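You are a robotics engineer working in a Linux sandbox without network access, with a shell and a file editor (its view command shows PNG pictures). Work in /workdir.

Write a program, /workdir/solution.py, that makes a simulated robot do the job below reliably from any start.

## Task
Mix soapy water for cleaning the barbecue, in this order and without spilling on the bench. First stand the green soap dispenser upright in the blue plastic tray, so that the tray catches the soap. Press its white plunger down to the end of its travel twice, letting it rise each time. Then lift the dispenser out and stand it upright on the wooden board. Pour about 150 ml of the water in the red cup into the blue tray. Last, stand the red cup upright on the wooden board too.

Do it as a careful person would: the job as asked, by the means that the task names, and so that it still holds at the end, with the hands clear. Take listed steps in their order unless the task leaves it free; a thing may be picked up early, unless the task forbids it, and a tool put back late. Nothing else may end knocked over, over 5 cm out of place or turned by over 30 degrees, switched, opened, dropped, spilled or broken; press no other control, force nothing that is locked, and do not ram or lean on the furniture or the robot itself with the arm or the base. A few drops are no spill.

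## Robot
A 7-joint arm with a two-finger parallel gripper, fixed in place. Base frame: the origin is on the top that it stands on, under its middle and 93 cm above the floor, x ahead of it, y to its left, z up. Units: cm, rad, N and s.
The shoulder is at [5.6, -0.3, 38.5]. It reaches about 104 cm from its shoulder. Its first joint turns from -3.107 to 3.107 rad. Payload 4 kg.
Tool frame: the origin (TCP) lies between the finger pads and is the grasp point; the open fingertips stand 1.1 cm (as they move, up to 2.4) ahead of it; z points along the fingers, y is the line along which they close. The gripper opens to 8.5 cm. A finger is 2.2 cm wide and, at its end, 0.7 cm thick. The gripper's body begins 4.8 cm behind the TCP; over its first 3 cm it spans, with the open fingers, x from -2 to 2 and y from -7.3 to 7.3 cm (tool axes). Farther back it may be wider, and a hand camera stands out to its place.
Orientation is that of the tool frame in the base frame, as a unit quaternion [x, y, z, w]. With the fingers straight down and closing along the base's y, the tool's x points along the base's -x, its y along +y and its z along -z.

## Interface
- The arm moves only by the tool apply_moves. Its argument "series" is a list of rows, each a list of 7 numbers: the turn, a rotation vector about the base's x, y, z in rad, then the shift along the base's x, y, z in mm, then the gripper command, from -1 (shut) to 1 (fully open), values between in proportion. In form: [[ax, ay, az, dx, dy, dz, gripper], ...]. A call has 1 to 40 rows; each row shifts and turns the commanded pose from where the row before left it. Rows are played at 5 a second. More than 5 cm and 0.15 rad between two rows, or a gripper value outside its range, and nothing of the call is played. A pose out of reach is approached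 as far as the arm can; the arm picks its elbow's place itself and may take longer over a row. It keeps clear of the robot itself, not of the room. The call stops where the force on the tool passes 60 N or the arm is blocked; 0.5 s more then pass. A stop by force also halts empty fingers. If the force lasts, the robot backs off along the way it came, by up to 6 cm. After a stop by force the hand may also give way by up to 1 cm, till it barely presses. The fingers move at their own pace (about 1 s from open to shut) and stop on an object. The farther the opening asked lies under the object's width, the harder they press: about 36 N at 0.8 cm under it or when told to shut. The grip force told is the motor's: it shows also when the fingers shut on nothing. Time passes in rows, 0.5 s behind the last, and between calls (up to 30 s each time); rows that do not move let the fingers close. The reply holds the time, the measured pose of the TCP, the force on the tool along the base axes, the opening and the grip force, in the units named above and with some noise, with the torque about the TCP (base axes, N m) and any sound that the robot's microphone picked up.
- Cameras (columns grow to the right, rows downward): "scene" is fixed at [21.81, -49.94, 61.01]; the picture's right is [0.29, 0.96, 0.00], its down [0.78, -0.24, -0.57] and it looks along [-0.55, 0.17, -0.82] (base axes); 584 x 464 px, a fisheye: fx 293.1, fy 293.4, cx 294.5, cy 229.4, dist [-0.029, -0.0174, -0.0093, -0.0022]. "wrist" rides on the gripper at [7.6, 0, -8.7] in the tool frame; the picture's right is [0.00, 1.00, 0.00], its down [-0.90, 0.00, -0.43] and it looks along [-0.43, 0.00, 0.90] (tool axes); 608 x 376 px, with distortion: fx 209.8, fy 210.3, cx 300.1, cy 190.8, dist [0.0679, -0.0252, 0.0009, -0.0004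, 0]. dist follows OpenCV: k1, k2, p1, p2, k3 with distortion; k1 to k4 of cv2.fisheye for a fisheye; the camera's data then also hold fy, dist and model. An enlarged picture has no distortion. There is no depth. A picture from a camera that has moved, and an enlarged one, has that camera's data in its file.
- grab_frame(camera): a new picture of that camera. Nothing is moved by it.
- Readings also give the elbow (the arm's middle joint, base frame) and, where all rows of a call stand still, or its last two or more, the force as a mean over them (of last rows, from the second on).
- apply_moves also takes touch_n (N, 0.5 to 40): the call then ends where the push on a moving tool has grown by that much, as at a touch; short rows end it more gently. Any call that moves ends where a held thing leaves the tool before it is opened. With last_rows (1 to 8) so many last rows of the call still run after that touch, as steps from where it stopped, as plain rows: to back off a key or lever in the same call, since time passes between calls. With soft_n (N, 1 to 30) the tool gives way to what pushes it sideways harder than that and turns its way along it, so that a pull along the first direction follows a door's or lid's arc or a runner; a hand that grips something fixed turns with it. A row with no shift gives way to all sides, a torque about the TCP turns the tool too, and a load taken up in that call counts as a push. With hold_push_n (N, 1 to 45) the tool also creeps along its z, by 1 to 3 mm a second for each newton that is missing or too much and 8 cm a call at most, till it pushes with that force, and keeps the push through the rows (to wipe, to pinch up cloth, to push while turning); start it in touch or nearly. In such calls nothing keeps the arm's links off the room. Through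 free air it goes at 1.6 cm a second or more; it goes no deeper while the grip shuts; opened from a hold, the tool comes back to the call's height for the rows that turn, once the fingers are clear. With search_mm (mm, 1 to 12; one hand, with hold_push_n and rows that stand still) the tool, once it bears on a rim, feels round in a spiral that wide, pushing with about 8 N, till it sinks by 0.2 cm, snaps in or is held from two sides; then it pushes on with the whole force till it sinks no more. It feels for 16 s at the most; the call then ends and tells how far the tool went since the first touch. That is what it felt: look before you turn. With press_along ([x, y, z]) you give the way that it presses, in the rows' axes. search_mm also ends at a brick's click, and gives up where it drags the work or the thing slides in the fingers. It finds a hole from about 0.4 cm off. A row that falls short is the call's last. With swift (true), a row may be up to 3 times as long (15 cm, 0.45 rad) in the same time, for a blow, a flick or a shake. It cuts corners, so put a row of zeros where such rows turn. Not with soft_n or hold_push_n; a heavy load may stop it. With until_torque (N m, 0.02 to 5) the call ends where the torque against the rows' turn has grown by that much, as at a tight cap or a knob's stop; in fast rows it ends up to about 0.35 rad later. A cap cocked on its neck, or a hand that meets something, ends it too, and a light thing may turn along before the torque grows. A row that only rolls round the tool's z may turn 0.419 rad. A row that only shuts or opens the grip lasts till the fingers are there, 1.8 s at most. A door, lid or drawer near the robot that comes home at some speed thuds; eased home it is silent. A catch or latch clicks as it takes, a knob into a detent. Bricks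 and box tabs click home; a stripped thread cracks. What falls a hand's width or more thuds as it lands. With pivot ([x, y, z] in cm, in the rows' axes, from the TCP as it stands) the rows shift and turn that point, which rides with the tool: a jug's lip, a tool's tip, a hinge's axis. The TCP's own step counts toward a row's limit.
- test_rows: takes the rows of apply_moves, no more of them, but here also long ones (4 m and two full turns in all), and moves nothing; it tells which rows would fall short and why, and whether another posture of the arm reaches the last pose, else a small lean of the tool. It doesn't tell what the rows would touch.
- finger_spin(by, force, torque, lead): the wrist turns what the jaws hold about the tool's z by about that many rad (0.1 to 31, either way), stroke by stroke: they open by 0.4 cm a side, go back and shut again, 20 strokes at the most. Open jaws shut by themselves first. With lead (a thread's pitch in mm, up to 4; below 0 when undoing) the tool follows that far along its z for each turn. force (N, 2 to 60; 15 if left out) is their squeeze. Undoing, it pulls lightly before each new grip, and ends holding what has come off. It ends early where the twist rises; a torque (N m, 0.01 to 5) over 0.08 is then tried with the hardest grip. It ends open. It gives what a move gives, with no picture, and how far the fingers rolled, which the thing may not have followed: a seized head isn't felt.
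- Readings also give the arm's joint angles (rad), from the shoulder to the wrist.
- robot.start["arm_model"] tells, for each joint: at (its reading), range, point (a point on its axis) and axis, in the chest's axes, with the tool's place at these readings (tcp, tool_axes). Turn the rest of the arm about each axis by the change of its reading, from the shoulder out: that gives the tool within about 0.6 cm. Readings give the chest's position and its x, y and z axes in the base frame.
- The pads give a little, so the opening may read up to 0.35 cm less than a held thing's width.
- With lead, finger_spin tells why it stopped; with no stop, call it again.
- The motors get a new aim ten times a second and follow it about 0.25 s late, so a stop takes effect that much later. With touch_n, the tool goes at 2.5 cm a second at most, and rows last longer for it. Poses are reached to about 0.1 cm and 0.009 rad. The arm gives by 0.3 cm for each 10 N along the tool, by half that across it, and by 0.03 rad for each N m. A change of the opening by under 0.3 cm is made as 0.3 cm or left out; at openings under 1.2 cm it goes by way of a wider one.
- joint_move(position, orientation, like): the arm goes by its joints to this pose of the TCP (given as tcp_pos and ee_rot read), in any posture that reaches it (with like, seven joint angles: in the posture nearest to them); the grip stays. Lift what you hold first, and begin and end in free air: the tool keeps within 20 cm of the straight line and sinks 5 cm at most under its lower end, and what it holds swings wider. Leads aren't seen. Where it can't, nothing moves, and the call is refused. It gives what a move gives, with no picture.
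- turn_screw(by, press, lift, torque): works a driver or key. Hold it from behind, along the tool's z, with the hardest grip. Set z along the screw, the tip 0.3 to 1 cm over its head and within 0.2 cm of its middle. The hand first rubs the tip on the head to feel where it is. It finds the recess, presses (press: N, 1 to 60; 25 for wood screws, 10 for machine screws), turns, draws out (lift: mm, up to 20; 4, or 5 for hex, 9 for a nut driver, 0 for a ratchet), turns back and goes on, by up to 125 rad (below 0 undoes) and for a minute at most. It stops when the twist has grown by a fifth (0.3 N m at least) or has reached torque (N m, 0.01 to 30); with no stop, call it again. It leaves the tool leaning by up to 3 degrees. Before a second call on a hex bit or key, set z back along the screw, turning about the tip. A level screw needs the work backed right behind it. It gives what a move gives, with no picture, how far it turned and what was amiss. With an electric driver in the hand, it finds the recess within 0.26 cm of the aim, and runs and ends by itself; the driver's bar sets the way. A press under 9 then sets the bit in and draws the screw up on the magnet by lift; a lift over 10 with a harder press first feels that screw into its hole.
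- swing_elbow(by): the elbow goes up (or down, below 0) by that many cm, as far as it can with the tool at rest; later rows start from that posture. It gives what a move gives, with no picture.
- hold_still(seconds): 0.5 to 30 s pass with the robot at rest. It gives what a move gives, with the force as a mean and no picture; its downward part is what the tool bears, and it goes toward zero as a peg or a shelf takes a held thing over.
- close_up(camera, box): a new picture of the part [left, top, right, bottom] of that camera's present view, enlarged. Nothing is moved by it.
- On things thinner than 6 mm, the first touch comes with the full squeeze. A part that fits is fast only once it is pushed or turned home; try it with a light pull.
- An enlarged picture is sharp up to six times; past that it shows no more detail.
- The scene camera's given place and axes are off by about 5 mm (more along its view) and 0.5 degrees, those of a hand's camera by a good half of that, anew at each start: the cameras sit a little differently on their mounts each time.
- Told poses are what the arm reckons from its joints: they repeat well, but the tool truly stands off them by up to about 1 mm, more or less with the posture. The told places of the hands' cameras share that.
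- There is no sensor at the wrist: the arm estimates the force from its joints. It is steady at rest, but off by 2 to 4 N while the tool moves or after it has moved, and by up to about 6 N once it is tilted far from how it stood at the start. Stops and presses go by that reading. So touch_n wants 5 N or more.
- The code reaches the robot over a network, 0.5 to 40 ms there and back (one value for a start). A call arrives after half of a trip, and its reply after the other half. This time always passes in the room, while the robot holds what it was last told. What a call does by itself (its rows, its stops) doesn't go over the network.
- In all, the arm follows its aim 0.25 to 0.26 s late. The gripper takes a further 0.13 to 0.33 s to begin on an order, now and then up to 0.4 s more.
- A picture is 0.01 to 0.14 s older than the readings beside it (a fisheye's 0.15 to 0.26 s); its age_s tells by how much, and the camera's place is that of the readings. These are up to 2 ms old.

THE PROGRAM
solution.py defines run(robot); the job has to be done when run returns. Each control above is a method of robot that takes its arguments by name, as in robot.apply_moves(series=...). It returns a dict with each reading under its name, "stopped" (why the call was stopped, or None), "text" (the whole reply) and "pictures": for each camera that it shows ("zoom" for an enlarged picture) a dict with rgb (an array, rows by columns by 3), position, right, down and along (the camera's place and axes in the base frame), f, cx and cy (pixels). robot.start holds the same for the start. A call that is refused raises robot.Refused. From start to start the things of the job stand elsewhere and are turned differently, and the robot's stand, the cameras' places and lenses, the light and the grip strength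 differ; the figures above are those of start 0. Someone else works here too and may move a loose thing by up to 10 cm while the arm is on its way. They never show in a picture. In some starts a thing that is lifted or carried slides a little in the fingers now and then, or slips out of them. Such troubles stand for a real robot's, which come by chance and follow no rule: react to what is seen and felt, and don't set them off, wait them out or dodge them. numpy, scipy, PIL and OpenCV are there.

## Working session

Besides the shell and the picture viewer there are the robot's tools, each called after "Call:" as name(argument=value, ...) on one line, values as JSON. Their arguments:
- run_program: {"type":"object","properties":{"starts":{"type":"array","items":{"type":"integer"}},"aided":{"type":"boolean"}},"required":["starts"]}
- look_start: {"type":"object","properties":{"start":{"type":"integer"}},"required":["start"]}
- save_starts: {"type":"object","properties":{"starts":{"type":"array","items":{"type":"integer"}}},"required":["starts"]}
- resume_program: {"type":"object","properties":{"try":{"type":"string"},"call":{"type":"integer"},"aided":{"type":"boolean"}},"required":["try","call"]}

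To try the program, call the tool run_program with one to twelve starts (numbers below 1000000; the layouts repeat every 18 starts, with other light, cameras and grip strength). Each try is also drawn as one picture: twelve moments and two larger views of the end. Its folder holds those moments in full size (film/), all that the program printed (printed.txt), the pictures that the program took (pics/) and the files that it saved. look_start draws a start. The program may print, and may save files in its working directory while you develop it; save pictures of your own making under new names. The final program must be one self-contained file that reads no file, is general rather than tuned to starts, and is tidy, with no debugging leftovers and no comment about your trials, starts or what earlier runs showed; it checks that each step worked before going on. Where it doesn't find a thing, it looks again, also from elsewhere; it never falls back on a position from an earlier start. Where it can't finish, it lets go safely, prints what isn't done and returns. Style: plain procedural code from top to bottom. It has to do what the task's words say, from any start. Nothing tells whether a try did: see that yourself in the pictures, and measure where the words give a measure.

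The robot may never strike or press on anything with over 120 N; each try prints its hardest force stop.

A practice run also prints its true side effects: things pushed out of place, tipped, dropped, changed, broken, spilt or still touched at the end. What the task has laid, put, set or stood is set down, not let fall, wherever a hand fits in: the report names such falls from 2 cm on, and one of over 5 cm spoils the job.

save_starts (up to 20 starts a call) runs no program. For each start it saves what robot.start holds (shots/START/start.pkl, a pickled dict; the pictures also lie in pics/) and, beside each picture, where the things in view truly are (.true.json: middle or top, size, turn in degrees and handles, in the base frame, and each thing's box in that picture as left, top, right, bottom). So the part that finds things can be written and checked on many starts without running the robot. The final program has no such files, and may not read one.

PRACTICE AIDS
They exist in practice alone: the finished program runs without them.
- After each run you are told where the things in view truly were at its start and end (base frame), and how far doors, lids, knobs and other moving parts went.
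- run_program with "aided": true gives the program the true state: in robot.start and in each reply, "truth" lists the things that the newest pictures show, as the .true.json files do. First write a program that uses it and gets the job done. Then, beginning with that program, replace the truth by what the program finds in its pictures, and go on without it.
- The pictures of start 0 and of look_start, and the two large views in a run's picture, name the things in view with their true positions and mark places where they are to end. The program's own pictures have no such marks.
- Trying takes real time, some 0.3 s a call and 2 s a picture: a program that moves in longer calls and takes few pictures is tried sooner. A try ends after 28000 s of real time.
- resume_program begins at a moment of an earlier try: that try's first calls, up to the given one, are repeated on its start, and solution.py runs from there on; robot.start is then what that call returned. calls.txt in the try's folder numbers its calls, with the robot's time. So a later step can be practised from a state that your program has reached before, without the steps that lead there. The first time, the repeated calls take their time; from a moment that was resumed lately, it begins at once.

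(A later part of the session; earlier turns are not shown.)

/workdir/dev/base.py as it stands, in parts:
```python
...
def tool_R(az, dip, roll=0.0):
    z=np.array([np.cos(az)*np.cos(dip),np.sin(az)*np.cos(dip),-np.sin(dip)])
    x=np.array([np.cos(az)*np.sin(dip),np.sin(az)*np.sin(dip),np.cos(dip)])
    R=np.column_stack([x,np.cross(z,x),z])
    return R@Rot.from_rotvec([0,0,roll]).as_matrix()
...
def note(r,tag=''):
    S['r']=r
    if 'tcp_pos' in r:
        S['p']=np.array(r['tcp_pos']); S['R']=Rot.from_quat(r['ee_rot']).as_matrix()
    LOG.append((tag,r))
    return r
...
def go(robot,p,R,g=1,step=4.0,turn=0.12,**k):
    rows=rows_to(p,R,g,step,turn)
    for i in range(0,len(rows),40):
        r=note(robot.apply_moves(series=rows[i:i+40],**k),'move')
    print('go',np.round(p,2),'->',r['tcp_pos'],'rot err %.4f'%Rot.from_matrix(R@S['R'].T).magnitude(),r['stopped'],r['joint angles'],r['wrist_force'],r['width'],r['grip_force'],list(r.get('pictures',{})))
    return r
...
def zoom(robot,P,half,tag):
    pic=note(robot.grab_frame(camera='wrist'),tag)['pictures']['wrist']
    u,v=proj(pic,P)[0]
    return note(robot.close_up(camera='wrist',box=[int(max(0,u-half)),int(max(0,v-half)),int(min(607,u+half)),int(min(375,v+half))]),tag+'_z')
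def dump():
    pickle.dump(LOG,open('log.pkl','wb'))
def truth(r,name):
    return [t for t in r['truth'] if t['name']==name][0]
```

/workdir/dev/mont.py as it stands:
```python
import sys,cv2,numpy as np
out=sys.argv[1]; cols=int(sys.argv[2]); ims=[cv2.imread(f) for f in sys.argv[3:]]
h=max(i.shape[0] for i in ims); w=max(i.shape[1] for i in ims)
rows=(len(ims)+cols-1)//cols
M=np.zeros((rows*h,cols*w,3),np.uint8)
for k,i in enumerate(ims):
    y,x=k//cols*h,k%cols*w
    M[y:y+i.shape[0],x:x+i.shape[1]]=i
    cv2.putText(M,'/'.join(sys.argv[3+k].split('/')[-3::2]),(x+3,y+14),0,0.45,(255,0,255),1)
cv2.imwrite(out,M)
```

View /workdir/pics/m.png

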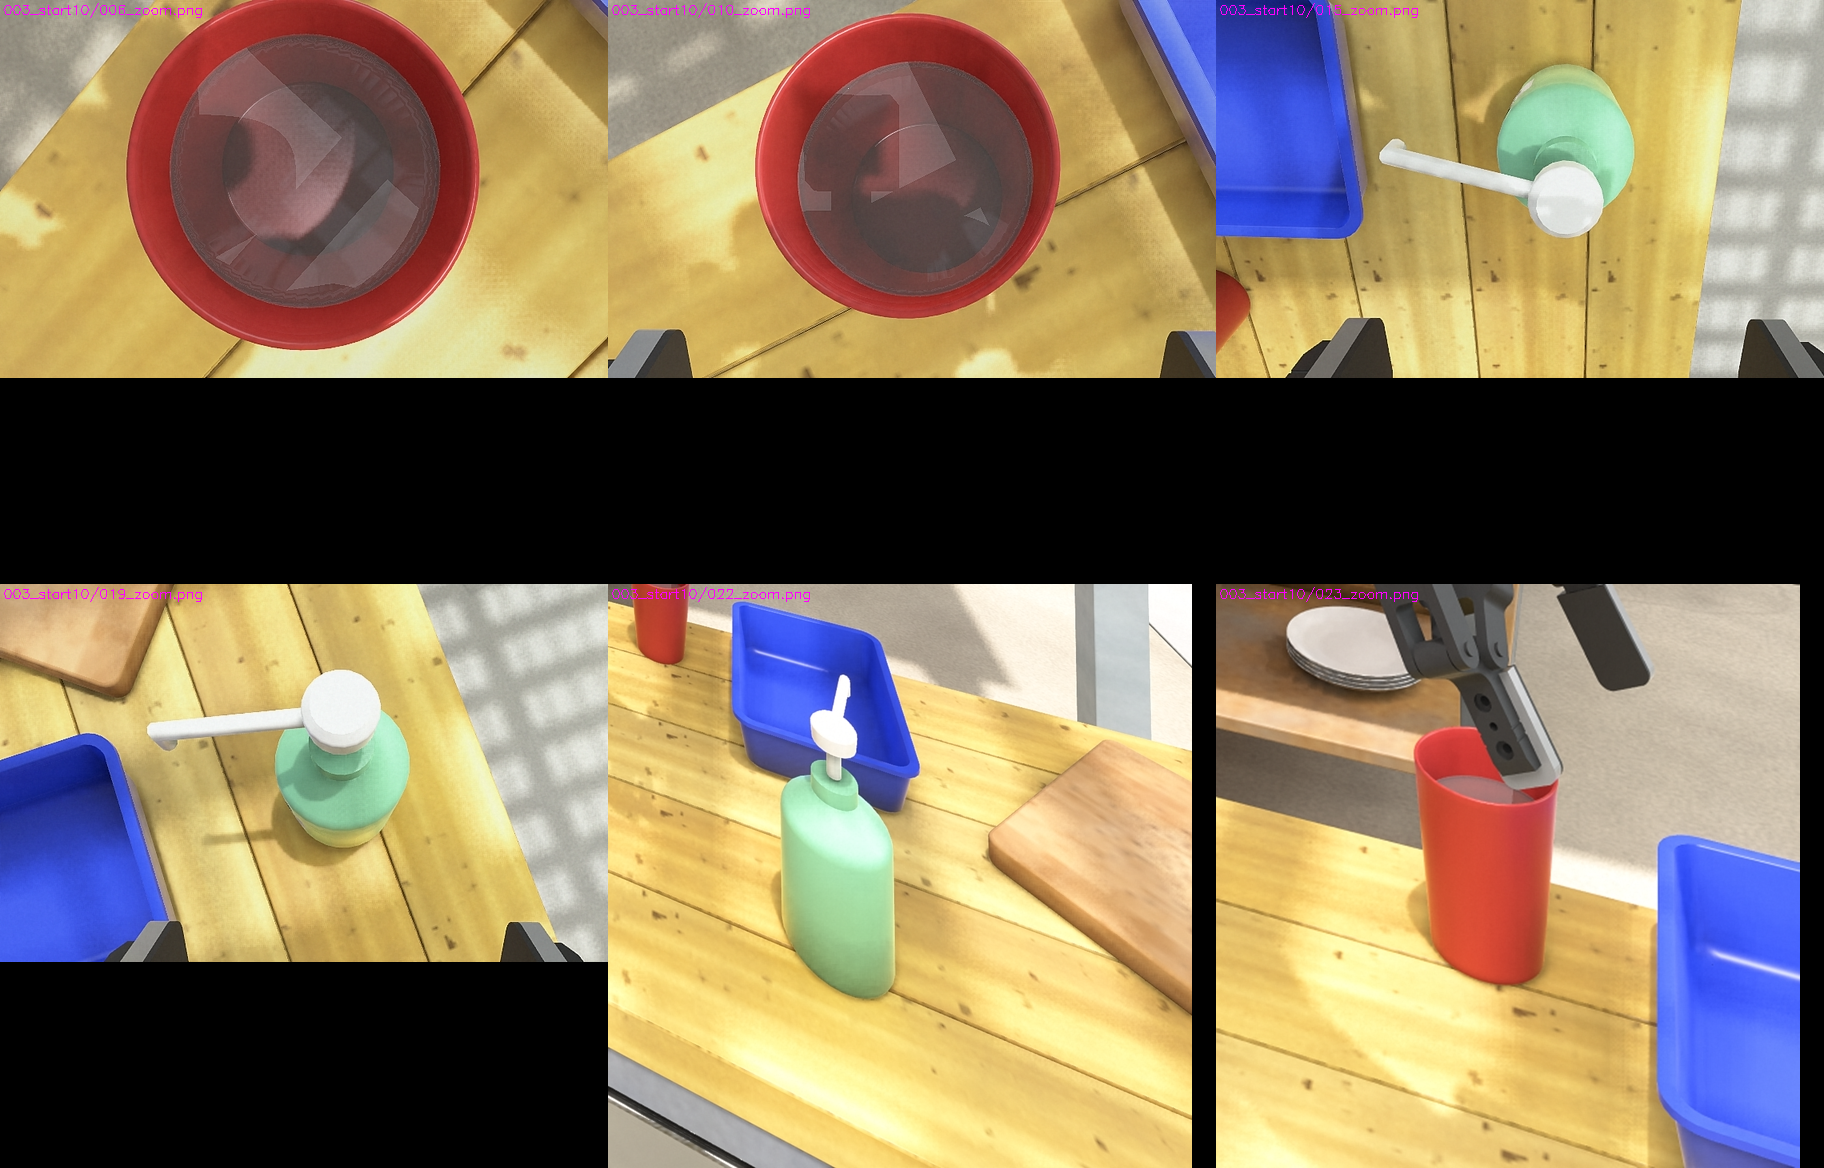

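```bash
cd /workdir; cat dev/base.py > solution.py; cat >> solution.py <<'E'
def run(robot):
    note(robot.start,'start')
    D=np.array(truth(robot.start,'dish soap dispenser')['centre']); C=np.array(truth(robot.start,'plastic cup')['centre']); T=np.array(truth(robot.start,'blue plastic tray')['centre'])
    rad=np.radians
    r=note(robot.joint_move(position=[55,-10,35],orientation=Rot.from_matrix(tool_R(0,rad(70))).as_quat().tolist(),like=[-0.2,0.4,0,1.6,0,0.8,0]),'jm'); print(r['text'][:600])
    r=go(robot,[T[0],T[1],22],tool_R(0,rad(70)))
    r=zoom(robot,T,100,'tray_top')
    r=go(robot,[D[0]-14,D[1],16],tool_R(0,rad(25)))
    r=zoom(robot,D+[0,0,3],110,'disp')
    r=go(robot,[D[0]-9,D[1]-5,8],tool_R(rad(10),rad(10)))
    r=zoom(robot,D+[0,0,5],130,'disp2')
    r=go(robot,[C[0]-10,C[1]+1,7],tool_R(rad(-8),rad(10)))
    r=zoom(robot,C+[0,0,1],80,'cup')
    r=go(robot,[C[0]-10,C[1]+1,22],tool_R(rad(-8),rad(35)))
    r=zoom(robot,C+[0,0,3],60,'cup2')
    r=go(robot,[C[0]-8,C[1]+1.12,8.5],tool_R(rad(-8),rad(18)))
    r=note(robot.hold_still(seconds=1)); print(r['wrist_force'],r['moment'])
    r=go(robot,[C[0],C[1],6],tool_R(rad(-8),rad(18)),step=1.5)
    r=note(robot.grab_frame(camera='wrist'),'atcup')
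    r=note(robot.hold_still(seconds=1)); print(r['wrist_force'],r['moment'])
    for g in [0.7,0.6,0.5,0.4,0.3]:
        r=note(robot.apply_moves(series=[[0,0,0,0,0,0,g]]*3)); print(g,r['width'],r['grip_force'],r['wrist_force'],truth(r,'plastic cup'))
    r=zoom(robot,C+[0,0,3],110,'cup_held')
    r=go(robot,[C[0]-3,C[1],14],tool_R(rad(-8),rad(18)),g=0.3,step=1.5)
    for i in range(3):
        r=note(robot.hold_still(seconds=1)); print(r['wrist_force'],r['moment'])
    r=zoom(robot,C+[-3,0,11],110,'cup_held')
    print(truth(r,'plastic cup'))
    r=go(robot,[C[0],C[1],6.5],tool_R(rad(-8),rad(18)),g=0.3,step=1.5)
    r=go(robot,[C[0],C[1],5],tool_R(rad(-8),rad(18)),g=0.3,step=.2,touch_n=5); print(r['text'][:500])
    r=note(robot.apply_moves(series=[[0,0,0,0,0,0,1]]*3))
    r=go(robot,[C[0]-8,C[1]+1.12,8.5],tool_R(rad(-8),rad(18)))
    r=go(robot,[D[0]-10,D[1],14],tool_R(0,rad(20)))
    r=go(robot,[D[0],D[1],12.6],tool_R(0,rad(20)),step=1.5)
    r=note(robot.grab_frame(camera='wrist'),'atneck')
    for g in [0,-0.2,-0.3,-0.4,-1]:
        r=note(robot.apply_moves(series=[[0,0,0,0,0,0,g]]*3)); print(g,r['width'],r['grip_force'],r['wrist_force'],truth(r,'dish soap dispenser'))
    r=note(robot.grab_frame(camera='wrist'),'atneck')
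    r=note(robot.hold_still(seconds=1)); print(r['wrist_force'],r['moment'])
    r=go(robot,[D[0],D[1],18],tool_R(0,rad(20)),g=-1,step=1.5)
    r=note(robot.hold_still(seconds=1)); print(r['wrist_force'],r['moment'])
    r=note(robot.grab_frame(camera='wrist'),'lifted'); print(truth(r,'dish soap dispenser'))
    r=go(robot,[D[0],D[1],11],tool_R(0,rad(20)),g=-1,step=.5,touch_n=6); print(r['text'][:500])
    r=note(robot.apply_moves(series=[[0,0,0,0,0,0,1]]*3))
    r=go(robot,[D[0]-10,D[1],14],tool_R(0,rad(20)))
    r=go(robot,[D[0]-10,D[1],7],tool_R(0,rad(20)))
    r=go(robot,[D[0],D[1],7],tool_R(0,rad(20)),step=1.5)
    for g in [0.7,0.6,0.5,0.4]:
        r=note(robot.apply_moves(series=[[0,0,0,0,0,0,g]]*3)); print(g,r['width'],r['grip_force'],r['wrist_force'],truth(r,'dish soap dispenser'))
    r=note(robot.grab_frame(camera='wrist'),'atbody')
    r=note(robot.apply_moves(series=[[0,0,0,0,0,0,1]]*3))
    r=go(robot,[D[0]-10,D[1],10],tool_R(0,rad(20)))
    dump()
E
```

```text
(no output)
```

Call:
run_program(starts=[17], aided=true)

```text
start 17: the program ran to its end; ended at 73 s after 63 calls; force stops 0; side effects: none; picture: runs/004_start17/film.png
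truly, at the start (base frame, cm): dish soap dispenser middle [90.1, 2.2, 6.6], turned 119.0 degrees; blue plastic tray middle [55.3, 10.4, 2.8], turned -179.0 degrees; dish soap pump middle [91.2, 2.8, 16.5], slid to -0.0 (shut 0.0, open 1.3); wooden board middle [27.8, -10.5, 1.1], turned -80.0 degrees; plastic cup middle [95.5, -13.7, 5.0], turned 130.0 degrees
truly, at the end (base frame, cm): dish soap dispenser middle [89.9, 2.3, 6.6], turned 119.0 degrees; blue plastic tray middle [55.3, 10.4, 2.8], turned -179.0 degrees; dish soap pump middle [90.9, 2.9, 16.5], slid to -0.0 (shut 0.0, open 1.3); wooden board middle [27.8, -10.5, 1.1], turned -80.0 degrees; plastic cup middle [95.5, -13.6, 5.0], turned 129.0 degrees
truly, parts that move: dish soap pump slides from 0 (shut) to 13 (open) mm: -0 at the start, -0 to -0 on the way, -0 at the end
 'size': [7.6, 7.6, 13.2], 'yaw': 119.0, 'tilt': 0, 'foot_top_z': [0.0, 13.2]}
[2.4, -4.4, 1.7] [-0.05, -0.49, 0.25]
go [90.1  2.2 18. ] -> [90.02, 2.29, 17.86] rot err 0.0063 None [0.267, 1.189, 0.407, 1.442, 0.054, -0.66, -0.433] [0.7, -2.7, -6.2] 3.12 25.4 []
[0.5, -3.1, -6.1] [0.06, -0.25, 0.26]
{'name': 'dish soap dispenser', 'centre': [89.7, 2.3, 11.2], 'size': [7.6, 7.6, 13.2], 'yaw': 119.0, 'tilt': 1, 'foot_top_z': [4.6, 17.9]}
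go [90.1  2.2 11. ] -> [90.25, 2.28, 13.22] rot err 0.0066 stopped in row 12: the force on the tool changed by as much as was asked; the commanded pose now lies on the row's line, as far along as the tool got [0.265, 1.295, 0.405, 1.391, -0.005, -0.717, -0.408] [2.1, -4.4, -4.5] 3.12 25.3 []
clock: 58.6
tcp_pos: [90.25, 2.28, 13.22]
ee_rot: [0.818, 0.0, 0.576, 0.002]
wrist_force: [2.1, -4.4, -4.5]
moment: [0.18, -0.46, 0.45]
width: 3.12
grip_force: 25.3
joint angles: [0.265, 1.295, 0.405, 1.391, -0.005, -0.717, -0.408]
elbow: [45.32, 10.09, 49.7]
joints allow a turn about the tool's z of: [5.236, -5.585]
chest position: [-0.0, -0.01, 38.48]
chest axes: [[1.0, 0.0, -0.0001], [0.0, 1.0, 0.0], [0.0001, 0.0, 1.0]]
stopped in row 12: the force on the tool changed by as much as was asked;
go [80.1  2.2 14. ] -> [80.03, 2.24, 13.96] rot err 0.0067 None [0.318, 1.196, 0.401, 1.787, -0.019, -0.997, -0.398] [0.0, -2.9, -3.9] 8.52 0.1 []
go [80.1  2.2  7. ] -> [80.11, 2.14, 6.98] rot err 0.0030 None [0.304, 1.363, 0.374, 1.689, -0.082, -1.065, -0.382] [0.5, -2.5, -3.8] 8.52 0.1 []
go [90.1  2.2  7. ] -> [90.04, 2.24, 7.04] rot err 0.0030 None [0.253, 1.422, 0.391, 1.312, -0.054, -0.759, -0.391] [-0.3, -2.5, -2.1] 8.52 0.0 []
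0.7 7.44 17.4 [0.2, -2.8, -2.4] {'name': 'dish soap dispenser', 'centre': [89.9, 2.3, 6.6], 'size': [7.6, 7.6, 13.2], 'yaw': 119.0, 'tilt': 0, 'foot_top_z': [0.0, 13.2]}
0.6 7.44 18.0 [0.1, -2.8, -2.3] {'name': 'dish soap dispenser', 'centre': [89.9, 2.3, 6.6], 'size': [7.6, 7.6, 13.2], 'yaw': 119.0, 'tilt': 0, 'foot_top_z': [0.0, 13.2]}
0.5 7.44 25.6 [0.2, -2.8, -2.2] {'name': 'dish soap dispenser', 'centre': [89.9, 2.3, 6.6], 'size': [7.6, 7.6, 13.2], 'yaw': 119.0, 'tilt': 0, 'foot_top_z': [0.0, 13.2]}
0.4 7.44 25.7 [0.1, -3.0, -2.3] {'name': 'dish soap dispenser', 'centre': [89.9, 2.3, 6.6], 'size': [7.6, 7.6, 13.2], 'yaw': 119.0, 'tilt': 0, 'foot_top_z': [0.0, 13.2]}
go [80.1  2.2 10. ] -> [80.11, 2.21, 10.05] rot err 0.0030 None [0.312, 1.29, 0.389, 1.737, -0.058, -1.037, -0.393] [1.0, -3.1, -3.7] 8.52 0.0 []
```

```bash
cd /workdir; cut -c1-260 runs/004_start17/printed.txt | head -52; python3 dev/mont.py pics/m.png 3 runs/004_start17/pics/*zoom.png $(ls runs/004_start17/pics/*wrist.png | tail -5)
```

```text
clock: 6.0
tcp_pos: [54.95, -9.98, 34.98]
ee_rot: [0.985, -0.001, 0.173, 0.001]
wrist_force: [1.1, -0.8, -0.6]
moment: [-0.1, 0.17, -0.09]
width: 8.52
grip_force: 0.1
joint angles: [-0.447, 0.302, -0.248, 1.766, -0.002, 0.744, 0.223]
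elbow: [16.91, -5.79, 78.71]
chest position: [-0.0, -0.01, 38.48]
chest axes: [[1.0, 0.0, 0.0], [0.0, 1.0, 0.0], [0.0, 0.0, 1.0]]
go [55.3 10.4 22. ] -> [55.36, 10.4, 22.0] rot err 0.0047 None [0.257, 0.503, -0.007, 1.95, 0.265, 0.367, -0.497] [2.3, 0.8, -2.0] 8.52 0.1 []
go [76.1  2.2 16. ] -> [76.08, 2.11, 16.08] rot err 0.0086 None [0.304, 1.066, 0.379, 1.929, 0.056, -0.949, -0.375] [0.4, -4.3, -1.3] 8.52 0.1 []
go [81.1 -2.8  8. ] -> [81.09, -2.69, 7.95] rot err 0.0057 None [0.089, 1.471, 0.393, 1.592, 0.185, -1.377, -0.405] [1.9, -4.7, -2.9] 8.52 0.0 []
go [ 85.5 -12.7   7. ] -> [85.5, -12.86, 6.98] rot err 0.0066 None [0.051, 1.497, 0.37, 1.419, -0.089, -1.119, -0.353] [-0.2, -3.2, -3.8] 8.52 0.1 []
go [ 85.5 -12.7  22. ] -> [85.49, -12.62, 22.06] rot err 0.0085 None [-0.017, 0.953, 0.258, 1.473, 0.517, -0.279, -0.654] [0.6, -1.3, -3.1] 8.52 0.1 []
go [ 87.5  -12.58   8.5 ] -> [87.5, -12.49, 8.46] rot err 0.0062 None [0.117, 1.414, 0.485, 1.407, -0.003, -0.867, -0.51] [-0.2, -3.0, -3.4] 8.52 0.0 []
[0.0, -3.4, -3.2] [0.06, -0.51, 0.45]
go [ 95.5 -13.7   6. ] -> [95.54, -13.73, 5.99] rot err 0.0014 None [0.04, 1.559, 0.478, 0.977, -0.009, -0.609, -0.499] [-0.4, -4.8, -2.9] 8.52 0.0 []
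[1.5, -3.3, -2.0] [-0.03, -0.48, 0.09]
0.7 7.24 0.1 [1.5, -3.3, -1.9] {'name': 'plastic cup', 'centre': [95.5, -13.7, 5.0], 'size': [7.4, 7.2, 10.0], 'yaw': 130.0, 'tilt': 0, 'foot_top_z': [0.0, 10.0]}
0.6 6.88 1.0 [1.4, -3.4, -1.9] {'name': 'plastic cup', 'centre': [95.5, -13.7, 5.0], 'size': [7.4, 7.2, 10.0], 'yaw': 130.0, 'tilt': 0, 'foot_top_z': [0.0, 10.0]}
0.5 6.88 16.8 [0.9, -3.3, -1.7] {'name': 'plastic cup', 'centre': [95.5, -13.7, 5.0], 'size': [7.4, 7.2, 10.0], 'yaw': 130.0, 'tilt': 0, 'foot_top_z': [0.0, 10.0]}
0.4 6.88 25.4 [1.1, -3.3, -1.8] {'name': 'plastic cup', 'centre': [95.5, -13.7, 5.0], 'size': [7.4, 7.2, 10.0], 'yaw': 130.0, 'tilt': 0, 'foot_top_z': [0.0, 10.0]}
0.3 6.88 25.4 [1.1, -3.3, -1.8] {'name': 'plastic cup', 'centre': [95.5, -13.7, 5.0], 'size': [7.4, 7.2, 10.0], 'yaw': 130.0, 'tilt': 0, 'foot_top_z': [0.0, 10.0]}
go [ 92.5 -13.7  14. ] -> [92.5, -13.66, 14.02] rot err 0.0033 None [0.073, 1.346, 0.475, 1.258, 0.082, -0.684, -0.532] [-0.3, -2.4, -5.9] 7.04 25.6 []
[-0.3, -2.5, -6.0] [0.13, -0.73, 0.06]
[-0.3, -2.4, -6.1] [0.13, -0.74, 0.05]
[-0.3, -2.5, -6.0] [0.14, -0.73, 0.06]
{'name': 'plastic cup', 'centre': [92.5, -13.6, 11.8], 'size': [7.4, 7.2, 10.0], 'yaw': 129.0, 'tilt': 1, 'foot_top_z': [6.8, 16.9]}
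go [ 95.5 -13.7   6.5] -> [95.74, -13.63, 7.16] rot err 0.0040 None [0.04, 1.536, 0.471, 0.99, 0.002, -0.604, -0.497] [0.8, -2.3, 0.7] 7.04 25.6 []
go [ 95.5 -13.7   5. ] -> [95.65, -13.65, 7.13] rot err 0.0026 stopped in row 4: the force on the tool changed by as much as was asked; the commanded pose now lies on the row's line, as far along as the tool got [0.037, 1.531, 0.464, 0.995, 0.012, -0.6, -0.501
clock: 36.1
tcp_pos: [95.65, -13.65, 7.13]
ee_rot: [0.807, -0.057, 0.587, 0.04]
wrist_force: [0.2, -2.7, -3.1]
moment: [0.19, -0.43, 0.1]
width: 7.04
grip_force: 25.8
joint angles: [0.037, 1.531, 0.464, 0.995, 0.012, -0.6, -0.501]
elbow: [48.01, 0.91, 39.88]
joints allow a turn about the tool's z of: [5.411, -5.411]
chest position: [-0.0, -0.01, 38.48]
chest axes: [[1.0, 0.0, 0.0], [0.0, 1.0, 0.0], [0.0, 0.0, 1.0]]
stopped in row 4: the force on the tool changed by as much as was asked; the comm
go [ 87.5  -12.58   8.5 ] -> [87.52, -12.56, 8.55] rot err 0.0073 None [0.099, 1.405, 0.454, 1.405, -0.003, -0.864, -0.466] [1.0, -4.3, -3.5] 8.52 0.0 []
go [80.1  2.2 14. ] -> [80.12, 2.12, 14.0] rot err 0.0064 None [0.332, 1.206, 0.433, 1.785, -0.007, -1.005, -0.433] [1.5, -5.0, -0.7] 8.52 0.1 []
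go [90.1  2.2 12.6] -> [90.13, 2.12, 12.51] rot err 0.0054 None [0.271, 1.307, 0.421, 1.386, -0.002, -0.714, -0.429] [0.7, -2.7, -2.8] 8.52 0.0 []
0 4.32 2.7 [1.7, -3.6, -1.1] {'name': 'dish soap dispenser', 'centre': [90.1, 2.2, 6.6], 'size': [7.6, 7.6, 13.2], 'yaw': 119.0, 'tilt': 0, 'foot_top_z': [0.0, 13.2]}
-0.2 3.12 17.3 [-0.8, -3.4, -0.1] {'name': 'dish soap dispenser', 'centre': [90.1, 2.2, 6.6], 'size': [7.6, 7.6, 13.2], 'yaw': 119.0, 'tilt': 0, 'foot_top_z': [0.0, 13.2]}
-0.3 3.12 17.5 [2.7, -4.4, 2.2] {'name': 'dish soap dispenser', 'centre': [90.1, 2.2, 6.6], 'size': [7.6, 7.6, 13.2], 'yaw': 119.0, 'tilt': 0, 'foot_top_z': [0.0, 13.2]}
-0.4 3.12 17.3 [2.6, -4.2, 2.3] {'name': 'dish soap dispenser', 'centre': [90.1, 2.2, 6.6], 'size': [7.6, 7.6, 13.2], 'yaw': 119.0, 'tilt': 0, 'foot_top_z': [0.0, 13.2]}
```

View /workdir/pics/m.png

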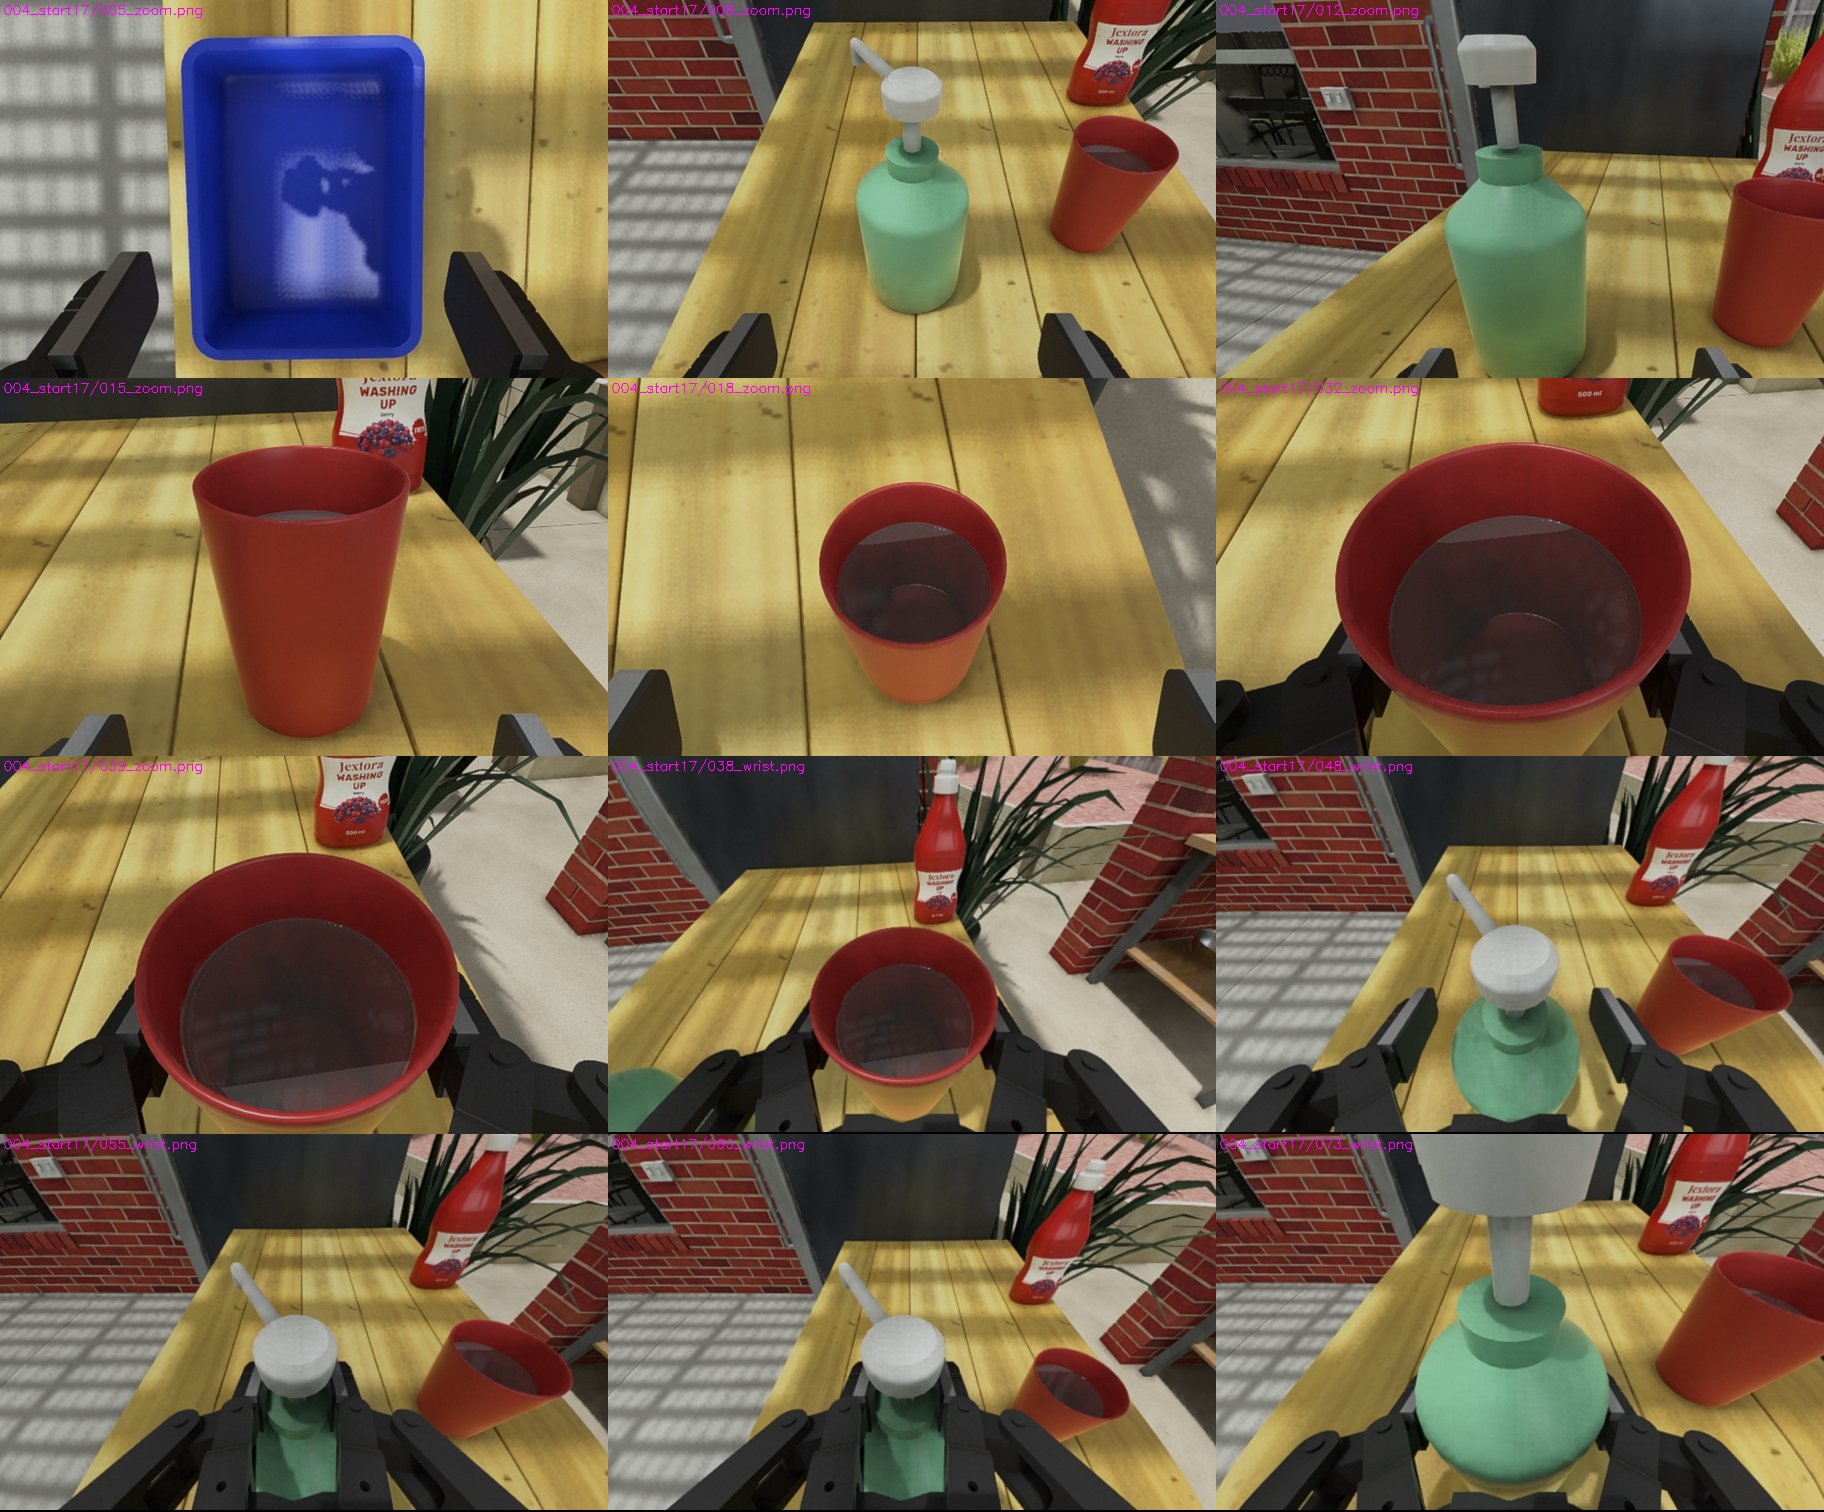

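```bash
cd /workdir; cat > dev/cam.py <<'E'
import numpy as np, cv2, pickle, json
def project(pic,P):
    d=np.asarray(P,float)-pic['position']
    X,Y,Z=d@pic['right'],d@pic['down'],d@pic['along']
    k=pic.get('dist')
    if pic.get('model')=='fisheye':
        r=np.hypot(X,Y)+1e-9; t=np.arctan2(r,Z); t2=t*t
        s=t*(1+t2*(k[0]+t2*(k[1]+t2*(k[2]+t2*k[3]))))/r
        x,y=X*s,Y*s; ok=t<1.1
    else:
        x,y=X/np.maximum(Z,1e-3),Y/np.maximum(Z,1e-3); ok=Z>0.5
        if k is not None:
            r2=x*x+y*y; ok=ok&(r2<3.0); s=1+k[0]*r2+k[1]*r2*r2
            x,y=x*s+2*k[2]*x*y+k[3]*(r2+2*x*x),y*s+k[2]*(r2+2*y*y)+2*k[3]*x*y
    return np.stack([pic['cx']+pic['f']*x,pic['cy']+pic.get('fy',pic['f'])*y],-1),ok
def rays(pic,uv):
    uv=np.asarray(uv,float).reshape(-1,1,2)
    K=np.array([[pic['f'],0,pic['cx']],[0,pic.get('fy',pic['f']),pic['cy']],[0,0,1]])
    if pic.get('model')=='fisheye': n=cv2.fisheye.undistortPoints(uv,K,np.array(pic['dist']))
    else: n=cv2.undistortPoints(uv,K,np.array(pic.get('dist',np.zeros(5))))
    n=n.reshape(-1,2)
    d=n[:,:1]*pic['right']+n[:,1:]*pic['down']+pic['along']
    return d/np.linalg.norm(d,axis=1,keepdims=True)
def onplane(pic,uv,z=0):
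    d=rays(pic,uv); return pic['position']+d*((z-pic['position'][2])/d[:,2:])
def ortho(pic,z,x0,x1,y0,y1,res):
    X,Y=np.meshgrid(np.arange(x0,x1,res),np.arange(y1,y0,-res))
    uv,ok=project(pic,np.stack([X,Y,X*0+z],-1))
    uv[~ok]=-10
    return cv2.remap(pic['rgb'],uv[...,0].astype('f4'),uv[...,1].astype('f4'),cv2.INTER_LINEAR)
def start(i): return pickle.load(open(f'/workdir/shots/{i}/start.pkl','rb'))
def things(i):
    th={}
    for c in ['scene','wrist']:
        for t in json.load(open(f'/workdir/shots/{i}/pics/000_{c}.true.json'))['things']: th[t['name']]=t
    return th
E
cat > dev/t1.py <<'E'
from cam import *
ims=[]
for i in range(18):
    s=start(i); im=ortho(s['pictures']['scene'],0,-50,140,-120,120,0.6)[:,:,::-1].copy()
    w=ortho(s['pictures']['wrist'],0,-50,140,-120,120,0.6)[:,:,::-1]
    m=im.sum(2)<30; im[m]=w[m]
    for x in range(-40,140,20): cv2.line(im,(int((x+50)/.6),0),(int((x+50)/.6),400),(255,0,255) if x==0 else (90,90,90),1)
    for y in range(-100,120,20): cv2.line(im,(0,int((120-y)/.6)),(400,int((120-y)/.6)),(255,0,255) if y==0 else (90,90,90),1)
    cv2.putText(im,str(i),(5,25),0,1,(0,255,255),2); ims.append(im)
cv2.imwrite('../pics/m.png',np.vstack([np.hstack(ims[r*6:r*6+6]) for r in range(3)]))
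E
cd dev; python3 t1.py
cat > kin.py <<'E'
import numpy as np
from scipy.spatial.transform import Rotation as Rot
class Arm:
    def __init__(s,st):
        m=st['arm_model']; c=np.array(st['chest position'])
        s.at=np.array(m['at']); s.P=np.array(m['point'])+c; s.A=np.array(m['axis']); s.A/=np.linalg.norm(s.A,axis=1,keepdims=True)
        s.tcp=np.array(m['tcp'])+c; s.R=np.array(m['tool_axes']).T; s.rng=np.array(m['range'])
    def fk(s,q):
        R=np.eye(3); t=np.zeros(3); Ps=[];As=[]
        for i in range(7):
            p=R@s.P[i]+t; a=R@s.A[i]; Ps.append(p); As.append(a)
            Ri=Rot.from_rotvec(a*(q[i]-s.at[i])).as_matrix(); R=Ri@R; t=Ri@(t-p)+p
        return R@s.tcp+t,R@s.R,np.array(Ps),np.array(As)
    def step(s,q,p,Rt,W=None):
        for it in range(10):
            x,R,P,A=s.fk(q)
            J=np.vstack([np.cross(A,x-P).T/100,A.T]); e=np.r_[(p-x)/100,Rot.from_matrix(Rt@R.T).as_rotvec()]
            q=q+J.T@np.linalg.solve(J@J.T+1e-5*np.eye(6),e)
            if np.abs(e).max()<1e-5: break
        return q
E
cat > t2.py <<'E'
from kin import *; import pickle
np.set_printoptions(precision=3,suppress=True,linewidth=200)
for f in ['003_start10','004_start17']:
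    L=pickle.load(open(f'../runs/{f}/log.pkl','rb')); a=Arm(L[0][1])
    x,R,P,A=a.fk(np.zeros(7)); print(x,R,P,A,sep='\n') if f[2]=='3' else 0
    prev=L[0][1]
    for t,r in L[1:]:
        if 'joint angles' not in r: continue
        p0=np.array(prev['tcp_pos']);p1=np.array(r['tcp_pos']);R0=Rot.from_quat(prev['ee_rot']);R1=Rot.from_quat(r['ee_rot'])
        if t=='move' and np.linalg.norm(p1-p0)+10*(R1*R0.inv()).magnitude()>5:
            q=np.array(prev['joint angles'])
            for u in np.linspace(0,1,30)[1:]: q=a.step(q,p0+u*(p1-p0),(Rot.from_rotvec(u*(R1*R0.inv()).as_rotvec())*R0).as_matrix())
            print(q,np.array(r['joint angles']),'fkerr',a.fk(r['joint angles'])[0]-p1, 'dt',round(r['clock']-prev['clock'],1))
        prev=r
E
python3 t2.py
```

```text
[  6.018   0.111 142.938]
[[-1. -0. -0.]
 [ 0. -1.  0.]
 [-0.  0.  1.]]
[[  6.02   -0.01   25.65 ]
 [  6.016  -0.545  38.48 ]
 [  6.012  -1.187  59.522]
 [  6.022  -0.545  80.56 ]
 [  6.014   0.091 101.4  ]
 [  6.022   0.11  111.988]
 [  6.02    0.12  128.728]]
[[ 0.  0.  1.]
 [-0.  1.  0.]
 [ 0. -0. -1.]
 [ 0.  1. -0.]
 [ 0.  0. -1.]
 [ 0.  1.  0.]
 [ 0. -0. -1.]]
[ 0.704  0.42  -0.185  1.892  0.105  0.836  2.199] [ 0.688  0.422 -0.206  1.89   0.117  0.838  2.189] fkerr [ 0.048 -0.001  0.031] dt 1.5
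[ 0.977  0.412  0.19   1.901 -0.102  0.836  0.836] [ 0.99   0.412  0.208  1.901 -0.112  0.838  0.848] fkerr [ 0.007 -0.025  0.014] dt 3.4
[ 0.921  0.503  0.057  2.397 -0.573 -0.022  0.43 ] [ 0.92   0.503  0.058  2.396 -0.56  -0.019  0.419] fkerr [ 0.028 -0.007 -0.01 ] dt 2.1
[ 0.136  0.666 -0.512  2.539  0.032 -0.375  0.565] [-0.302  1.358 -1.501  2.525 -1.185 -1.114  1.871] fkerr [ 0.1    0.016 -0.007] dt 6.2
[-0.737  1.319 -1.874  2.051 -2.045 -1.19   3.35 ] [-0.407  1.77  -2.436  2.059 -1.784 -1.892  3.065] fkerr [ 0.032 -0.     0.003] dt 2.7
[-0.615  1.473 -2.115  1.765 -1.803 -2.088  1.904] [-0.744  1.201 -1.791  1.761 -1.984 -1.709  2.056] fkerr [ 0.017 -0.029  0.005] dt 3.3
[-0.657  0.859 -1.794  2.436 -1.75  -1.46   0.946] [-0.7    0.747 -1.719  2.436 -1.752 -1.309  0.983] fkerr [ 0.021 -0.032  0.023] dt 2.0
[-0.538  0.828 -1.528  2.534 -1.591 -1.306  0.766] [-0.541  0.796 -1.501  2.532 -1.587 -1.264  0.771] fkerr [ 0.052 -0.028  0.039] dt 0.9
[-0.72   0.689 -1.739  2.473 -1.798 -1.256  0.959] [-0.724  0.684 -1.738  2.473 -1.796 -1.25   0.962] fkerr [0.064 0.007 0.071] dt 1.0
[ 0.254  0.502 -0.011  1.95   0.277  0.366 -0.508] [ 0.257  0.503 -0.007  1.95   0.265  0.367 -0.497] fkerr [-0.065  0.063 -0.058] dt 1.9
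[ 0.374  1.091  0.482  1.932  0.082 -0.955 -0.486] [ 0.304  1.066  0.379  1.929  0.056 -0.949 -0.375] fkerr [ 0.017 -0.083  0.028] dt 2.1
[ 0.085  1.471  0.388  1.59   0.188 -1.376 -0.402] [ 0.089  1.471  0.393  1.592  0.185 -1.377 -0.405] fkerr [-0.022 -0.019  0.043] dt 1.1
[ 0.048  1.497  0.366  1.42  -0.088 -1.117 -0.348] [ 0.051  1.497  0.37   1.419 -0.089 -1.119 -0.353] fkerr [0.074 0.085 0.134] dt 1.2
[-0.05   0.948  0.2    1.471  0.427 -0.263 -0.531] [-0.017  0.953  0.258  1.473  0.517 -0.279 -0.654] fkerr [-0.01   0.07  -0.062] dt 1.6
[ 0.113  1.412  0.477  1.405 -0.003 -0.865 -0.5  ] [ 0.117  1.414  0.485  1.407 -0.003 -0.867 -0.51 ] fkerr [-0.064 -0.05  -0.04 ] dt 1.6
[ 0.044  1.56   0.49   0.978 -0.005 -0.607 -0.514] [ 0.04   1.559  0.478  0.977 -0.009 -0.609 -0.499] fkerr [ 0.012  0.034 -0.012] dt 1.7
[ 0.072  1.344  0.471  1.259  0.079 -0.685 -0.526] [ 0.073  1.346  0.475  1.258  0.082 -0.684 -0.532] fkerr [ 0.01  -0.032 -0.04 ] dt 1.7
[ 0.044  1.537  0.482  0.991  0.005 -0.602 -0.511] [ 0.04   1.536  0.471  0.99   0.002 -0.604 -0.497] fkerr [ 0.018  0.014 -0.01 ] dt 1.7
[ 0.107  1.407  0.465  1.405 -0.003 -0.862 -0.48 ] [ 0.099  1.405  0.454  1.405 -0.003 -0.864 -0.466] fkerr [-0.036 -0.101 -0.036] dt 1.1
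[ 0.32   1.201  0.415  1.785 -0.009 -1.004 -0.413] [ 0.332  1.206  0.433  1.785 -0.007 -1.005 -0.433] fkerr [ 0.023 -0.015  0.01 ] dt 1.7
[ 0.278  1.31   0.434  1.387  0.002 -0.714 -0.446] [ 0.271  1.307  0.421  1.386 -0.002 -0.714 -0.429] fkerr [ 0.035 -0.035  0.059] dt 1.9
[ 0.317  1.195  0.4    1.787 -0.019 -0.996 -0.398] [ 0.318  1.196  0.401  1.787 -0.019 -0.997 -0.398] fkerr [-0.009  0.026 -0.01 ] dt 1.3
[ 0.308  1.364  0.382  1.691 -0.081 -1.063 -0.392] [ 0.304  1.363  0.374  1.689 -0.082 -1.065 -0.382] fkerr [0.039 0.13  0.009] dt 1.0
[ 0.249  1.421  0.385  1.313 -0.053 -0.76  -0.385] [ 0.253  1.422  0.391  1.312 -0.054 -0.759 -0.391] fkerr [0.045 0.071 0.056] dt 2.0
[ 0.311  1.291  0.387  1.736 -0.056 -1.04  -0.391] [ 0.312  1.29   0.389  1.737 -0.058 -1.037 -0.393] fkerr [-0.021 -0.076  0.   ] dt 1.2
```

View /workdir/pics/m.png

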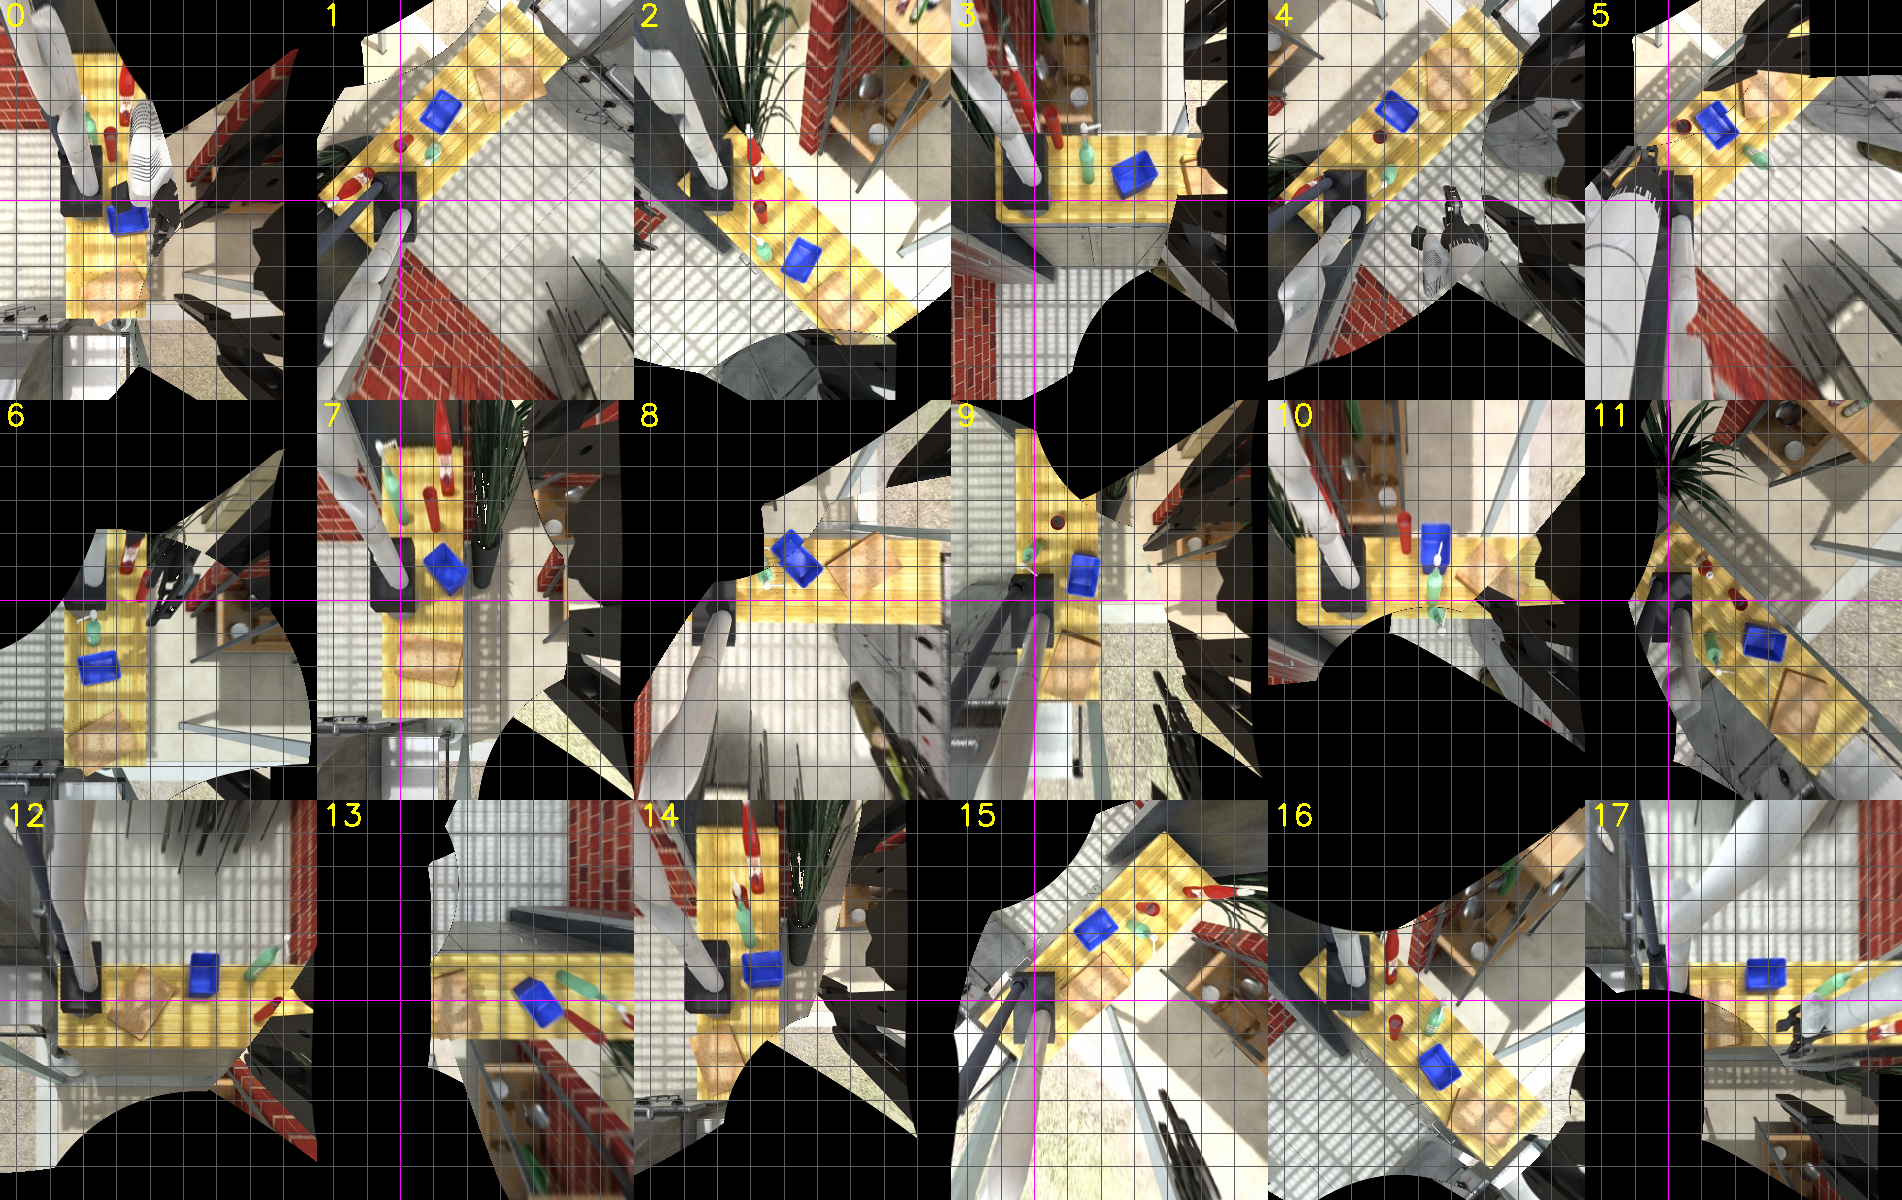

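```bash
cd /workdir/dev; cat > t3.py <<'E'
from cam import *
np.set_printoptions(precision=2,suppress=True,linewidth=200)
# basket lower edge: v = distance beyond the outer bench edge
for i,uvs,f in [(10,[(416,205),(300,207),(540,210)],lambda y:y-39),(17,[(232,284),(100,297)],lambda y:-27-y),(12,[(300,81),(400,100)],lambda y:-27-y)]:
    p=start(i)['pictures']['scene']
    for d in rays(p,uvs):
        print(i,[(v,round(float(p['position'][2]+d[2]*(v-f(p['position'][1]))/(f(d[1])-f(0))),1)) for v in (-20,-10,0,5,10,15,20,30)])
ims=[]
for i in [1,2,3,4,9,10,14,15,12]:
    s=start(i); p=s['pictures']['scene']; im=cv2.resize(p['rgb'][:,:,::-1],None,fx=3,fy=3,interpolation=cv2.INTER_CUBIC)
    def line(a,b,c=(0,255,0)):
        uv,ok=project(p,np.linspace(a,b,10)); cv2.polylines(im,[(uv*3+1).astype(int)],False,c,1)
    x0,x1,y0,y1=-13,12,-8,17
    for z in (4,7):
        line([x0,y0,z],[x1,y0,z]);line([x1,y0,z],[x1,y1,z]);line([x1,y1,z],[x0,y1,z]);line([x0,y1,z],[x0,y0,z])
    line([-9,12,7],[-9,12,100],(0,255,255)); line([6,0,7],[6,0,38],(0,0,255))
    c=project(p,np.array([0,4,15.]))[0]*3
    ims.append(cv2.getRectSubPix(im,(520,520),(float(c[0]),float(c[1]))))
cv2.imwrite('../pics/m.png',np.vstack([np.hstack(ims[r*3:r*3+3]) for r in range(3)]))
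E
python3 t3.py
```

```text
10 [(-20, 69.6), (-10, 70.6), (0, 71.6), (5, 72.1), (10, 72.6), (15, 73.1), (20, 73.6), (30, 74.6)]
10 [(-20, 70.1), (-10, 71.2), (0, 72.2), (5, 72.8), (10, 73.3), (15, 73.8), (20, 74.4), (30, 75.4)]
10 [(-20, 68.0), (-10, 68.8), (0, 69.6), (5, 70.0), (10, 70.4), (15, 70.8), (20, 71.2), (30, 72.0)]
17 [(-20, 62.2), (-10, 65.7), (0, 69.3), (5, 71.0), (10, 72.8), (15, 74.5), (20, 76.3), (30, 79.8)]
17 [(-20, 61.8), (-10, 65.4), (0, 69.0), (5, 70.9), (10, 72.7), (15, 74.5), (20, 76.3), (30, 79.9)]
12 [(-20, 61.1), (-10, 63.9), (0, 66.6), (5, 68.0), (10, 69.4), (15, 70.8), (20, 72.2), (30, 74.9)]
12 [(-20, 61.0), (-10, 63.7), (0, 66.5), (5, 67.9), (10, 69.3), (15, 70.7), (20, 72.1), (30, 74.9)]
```

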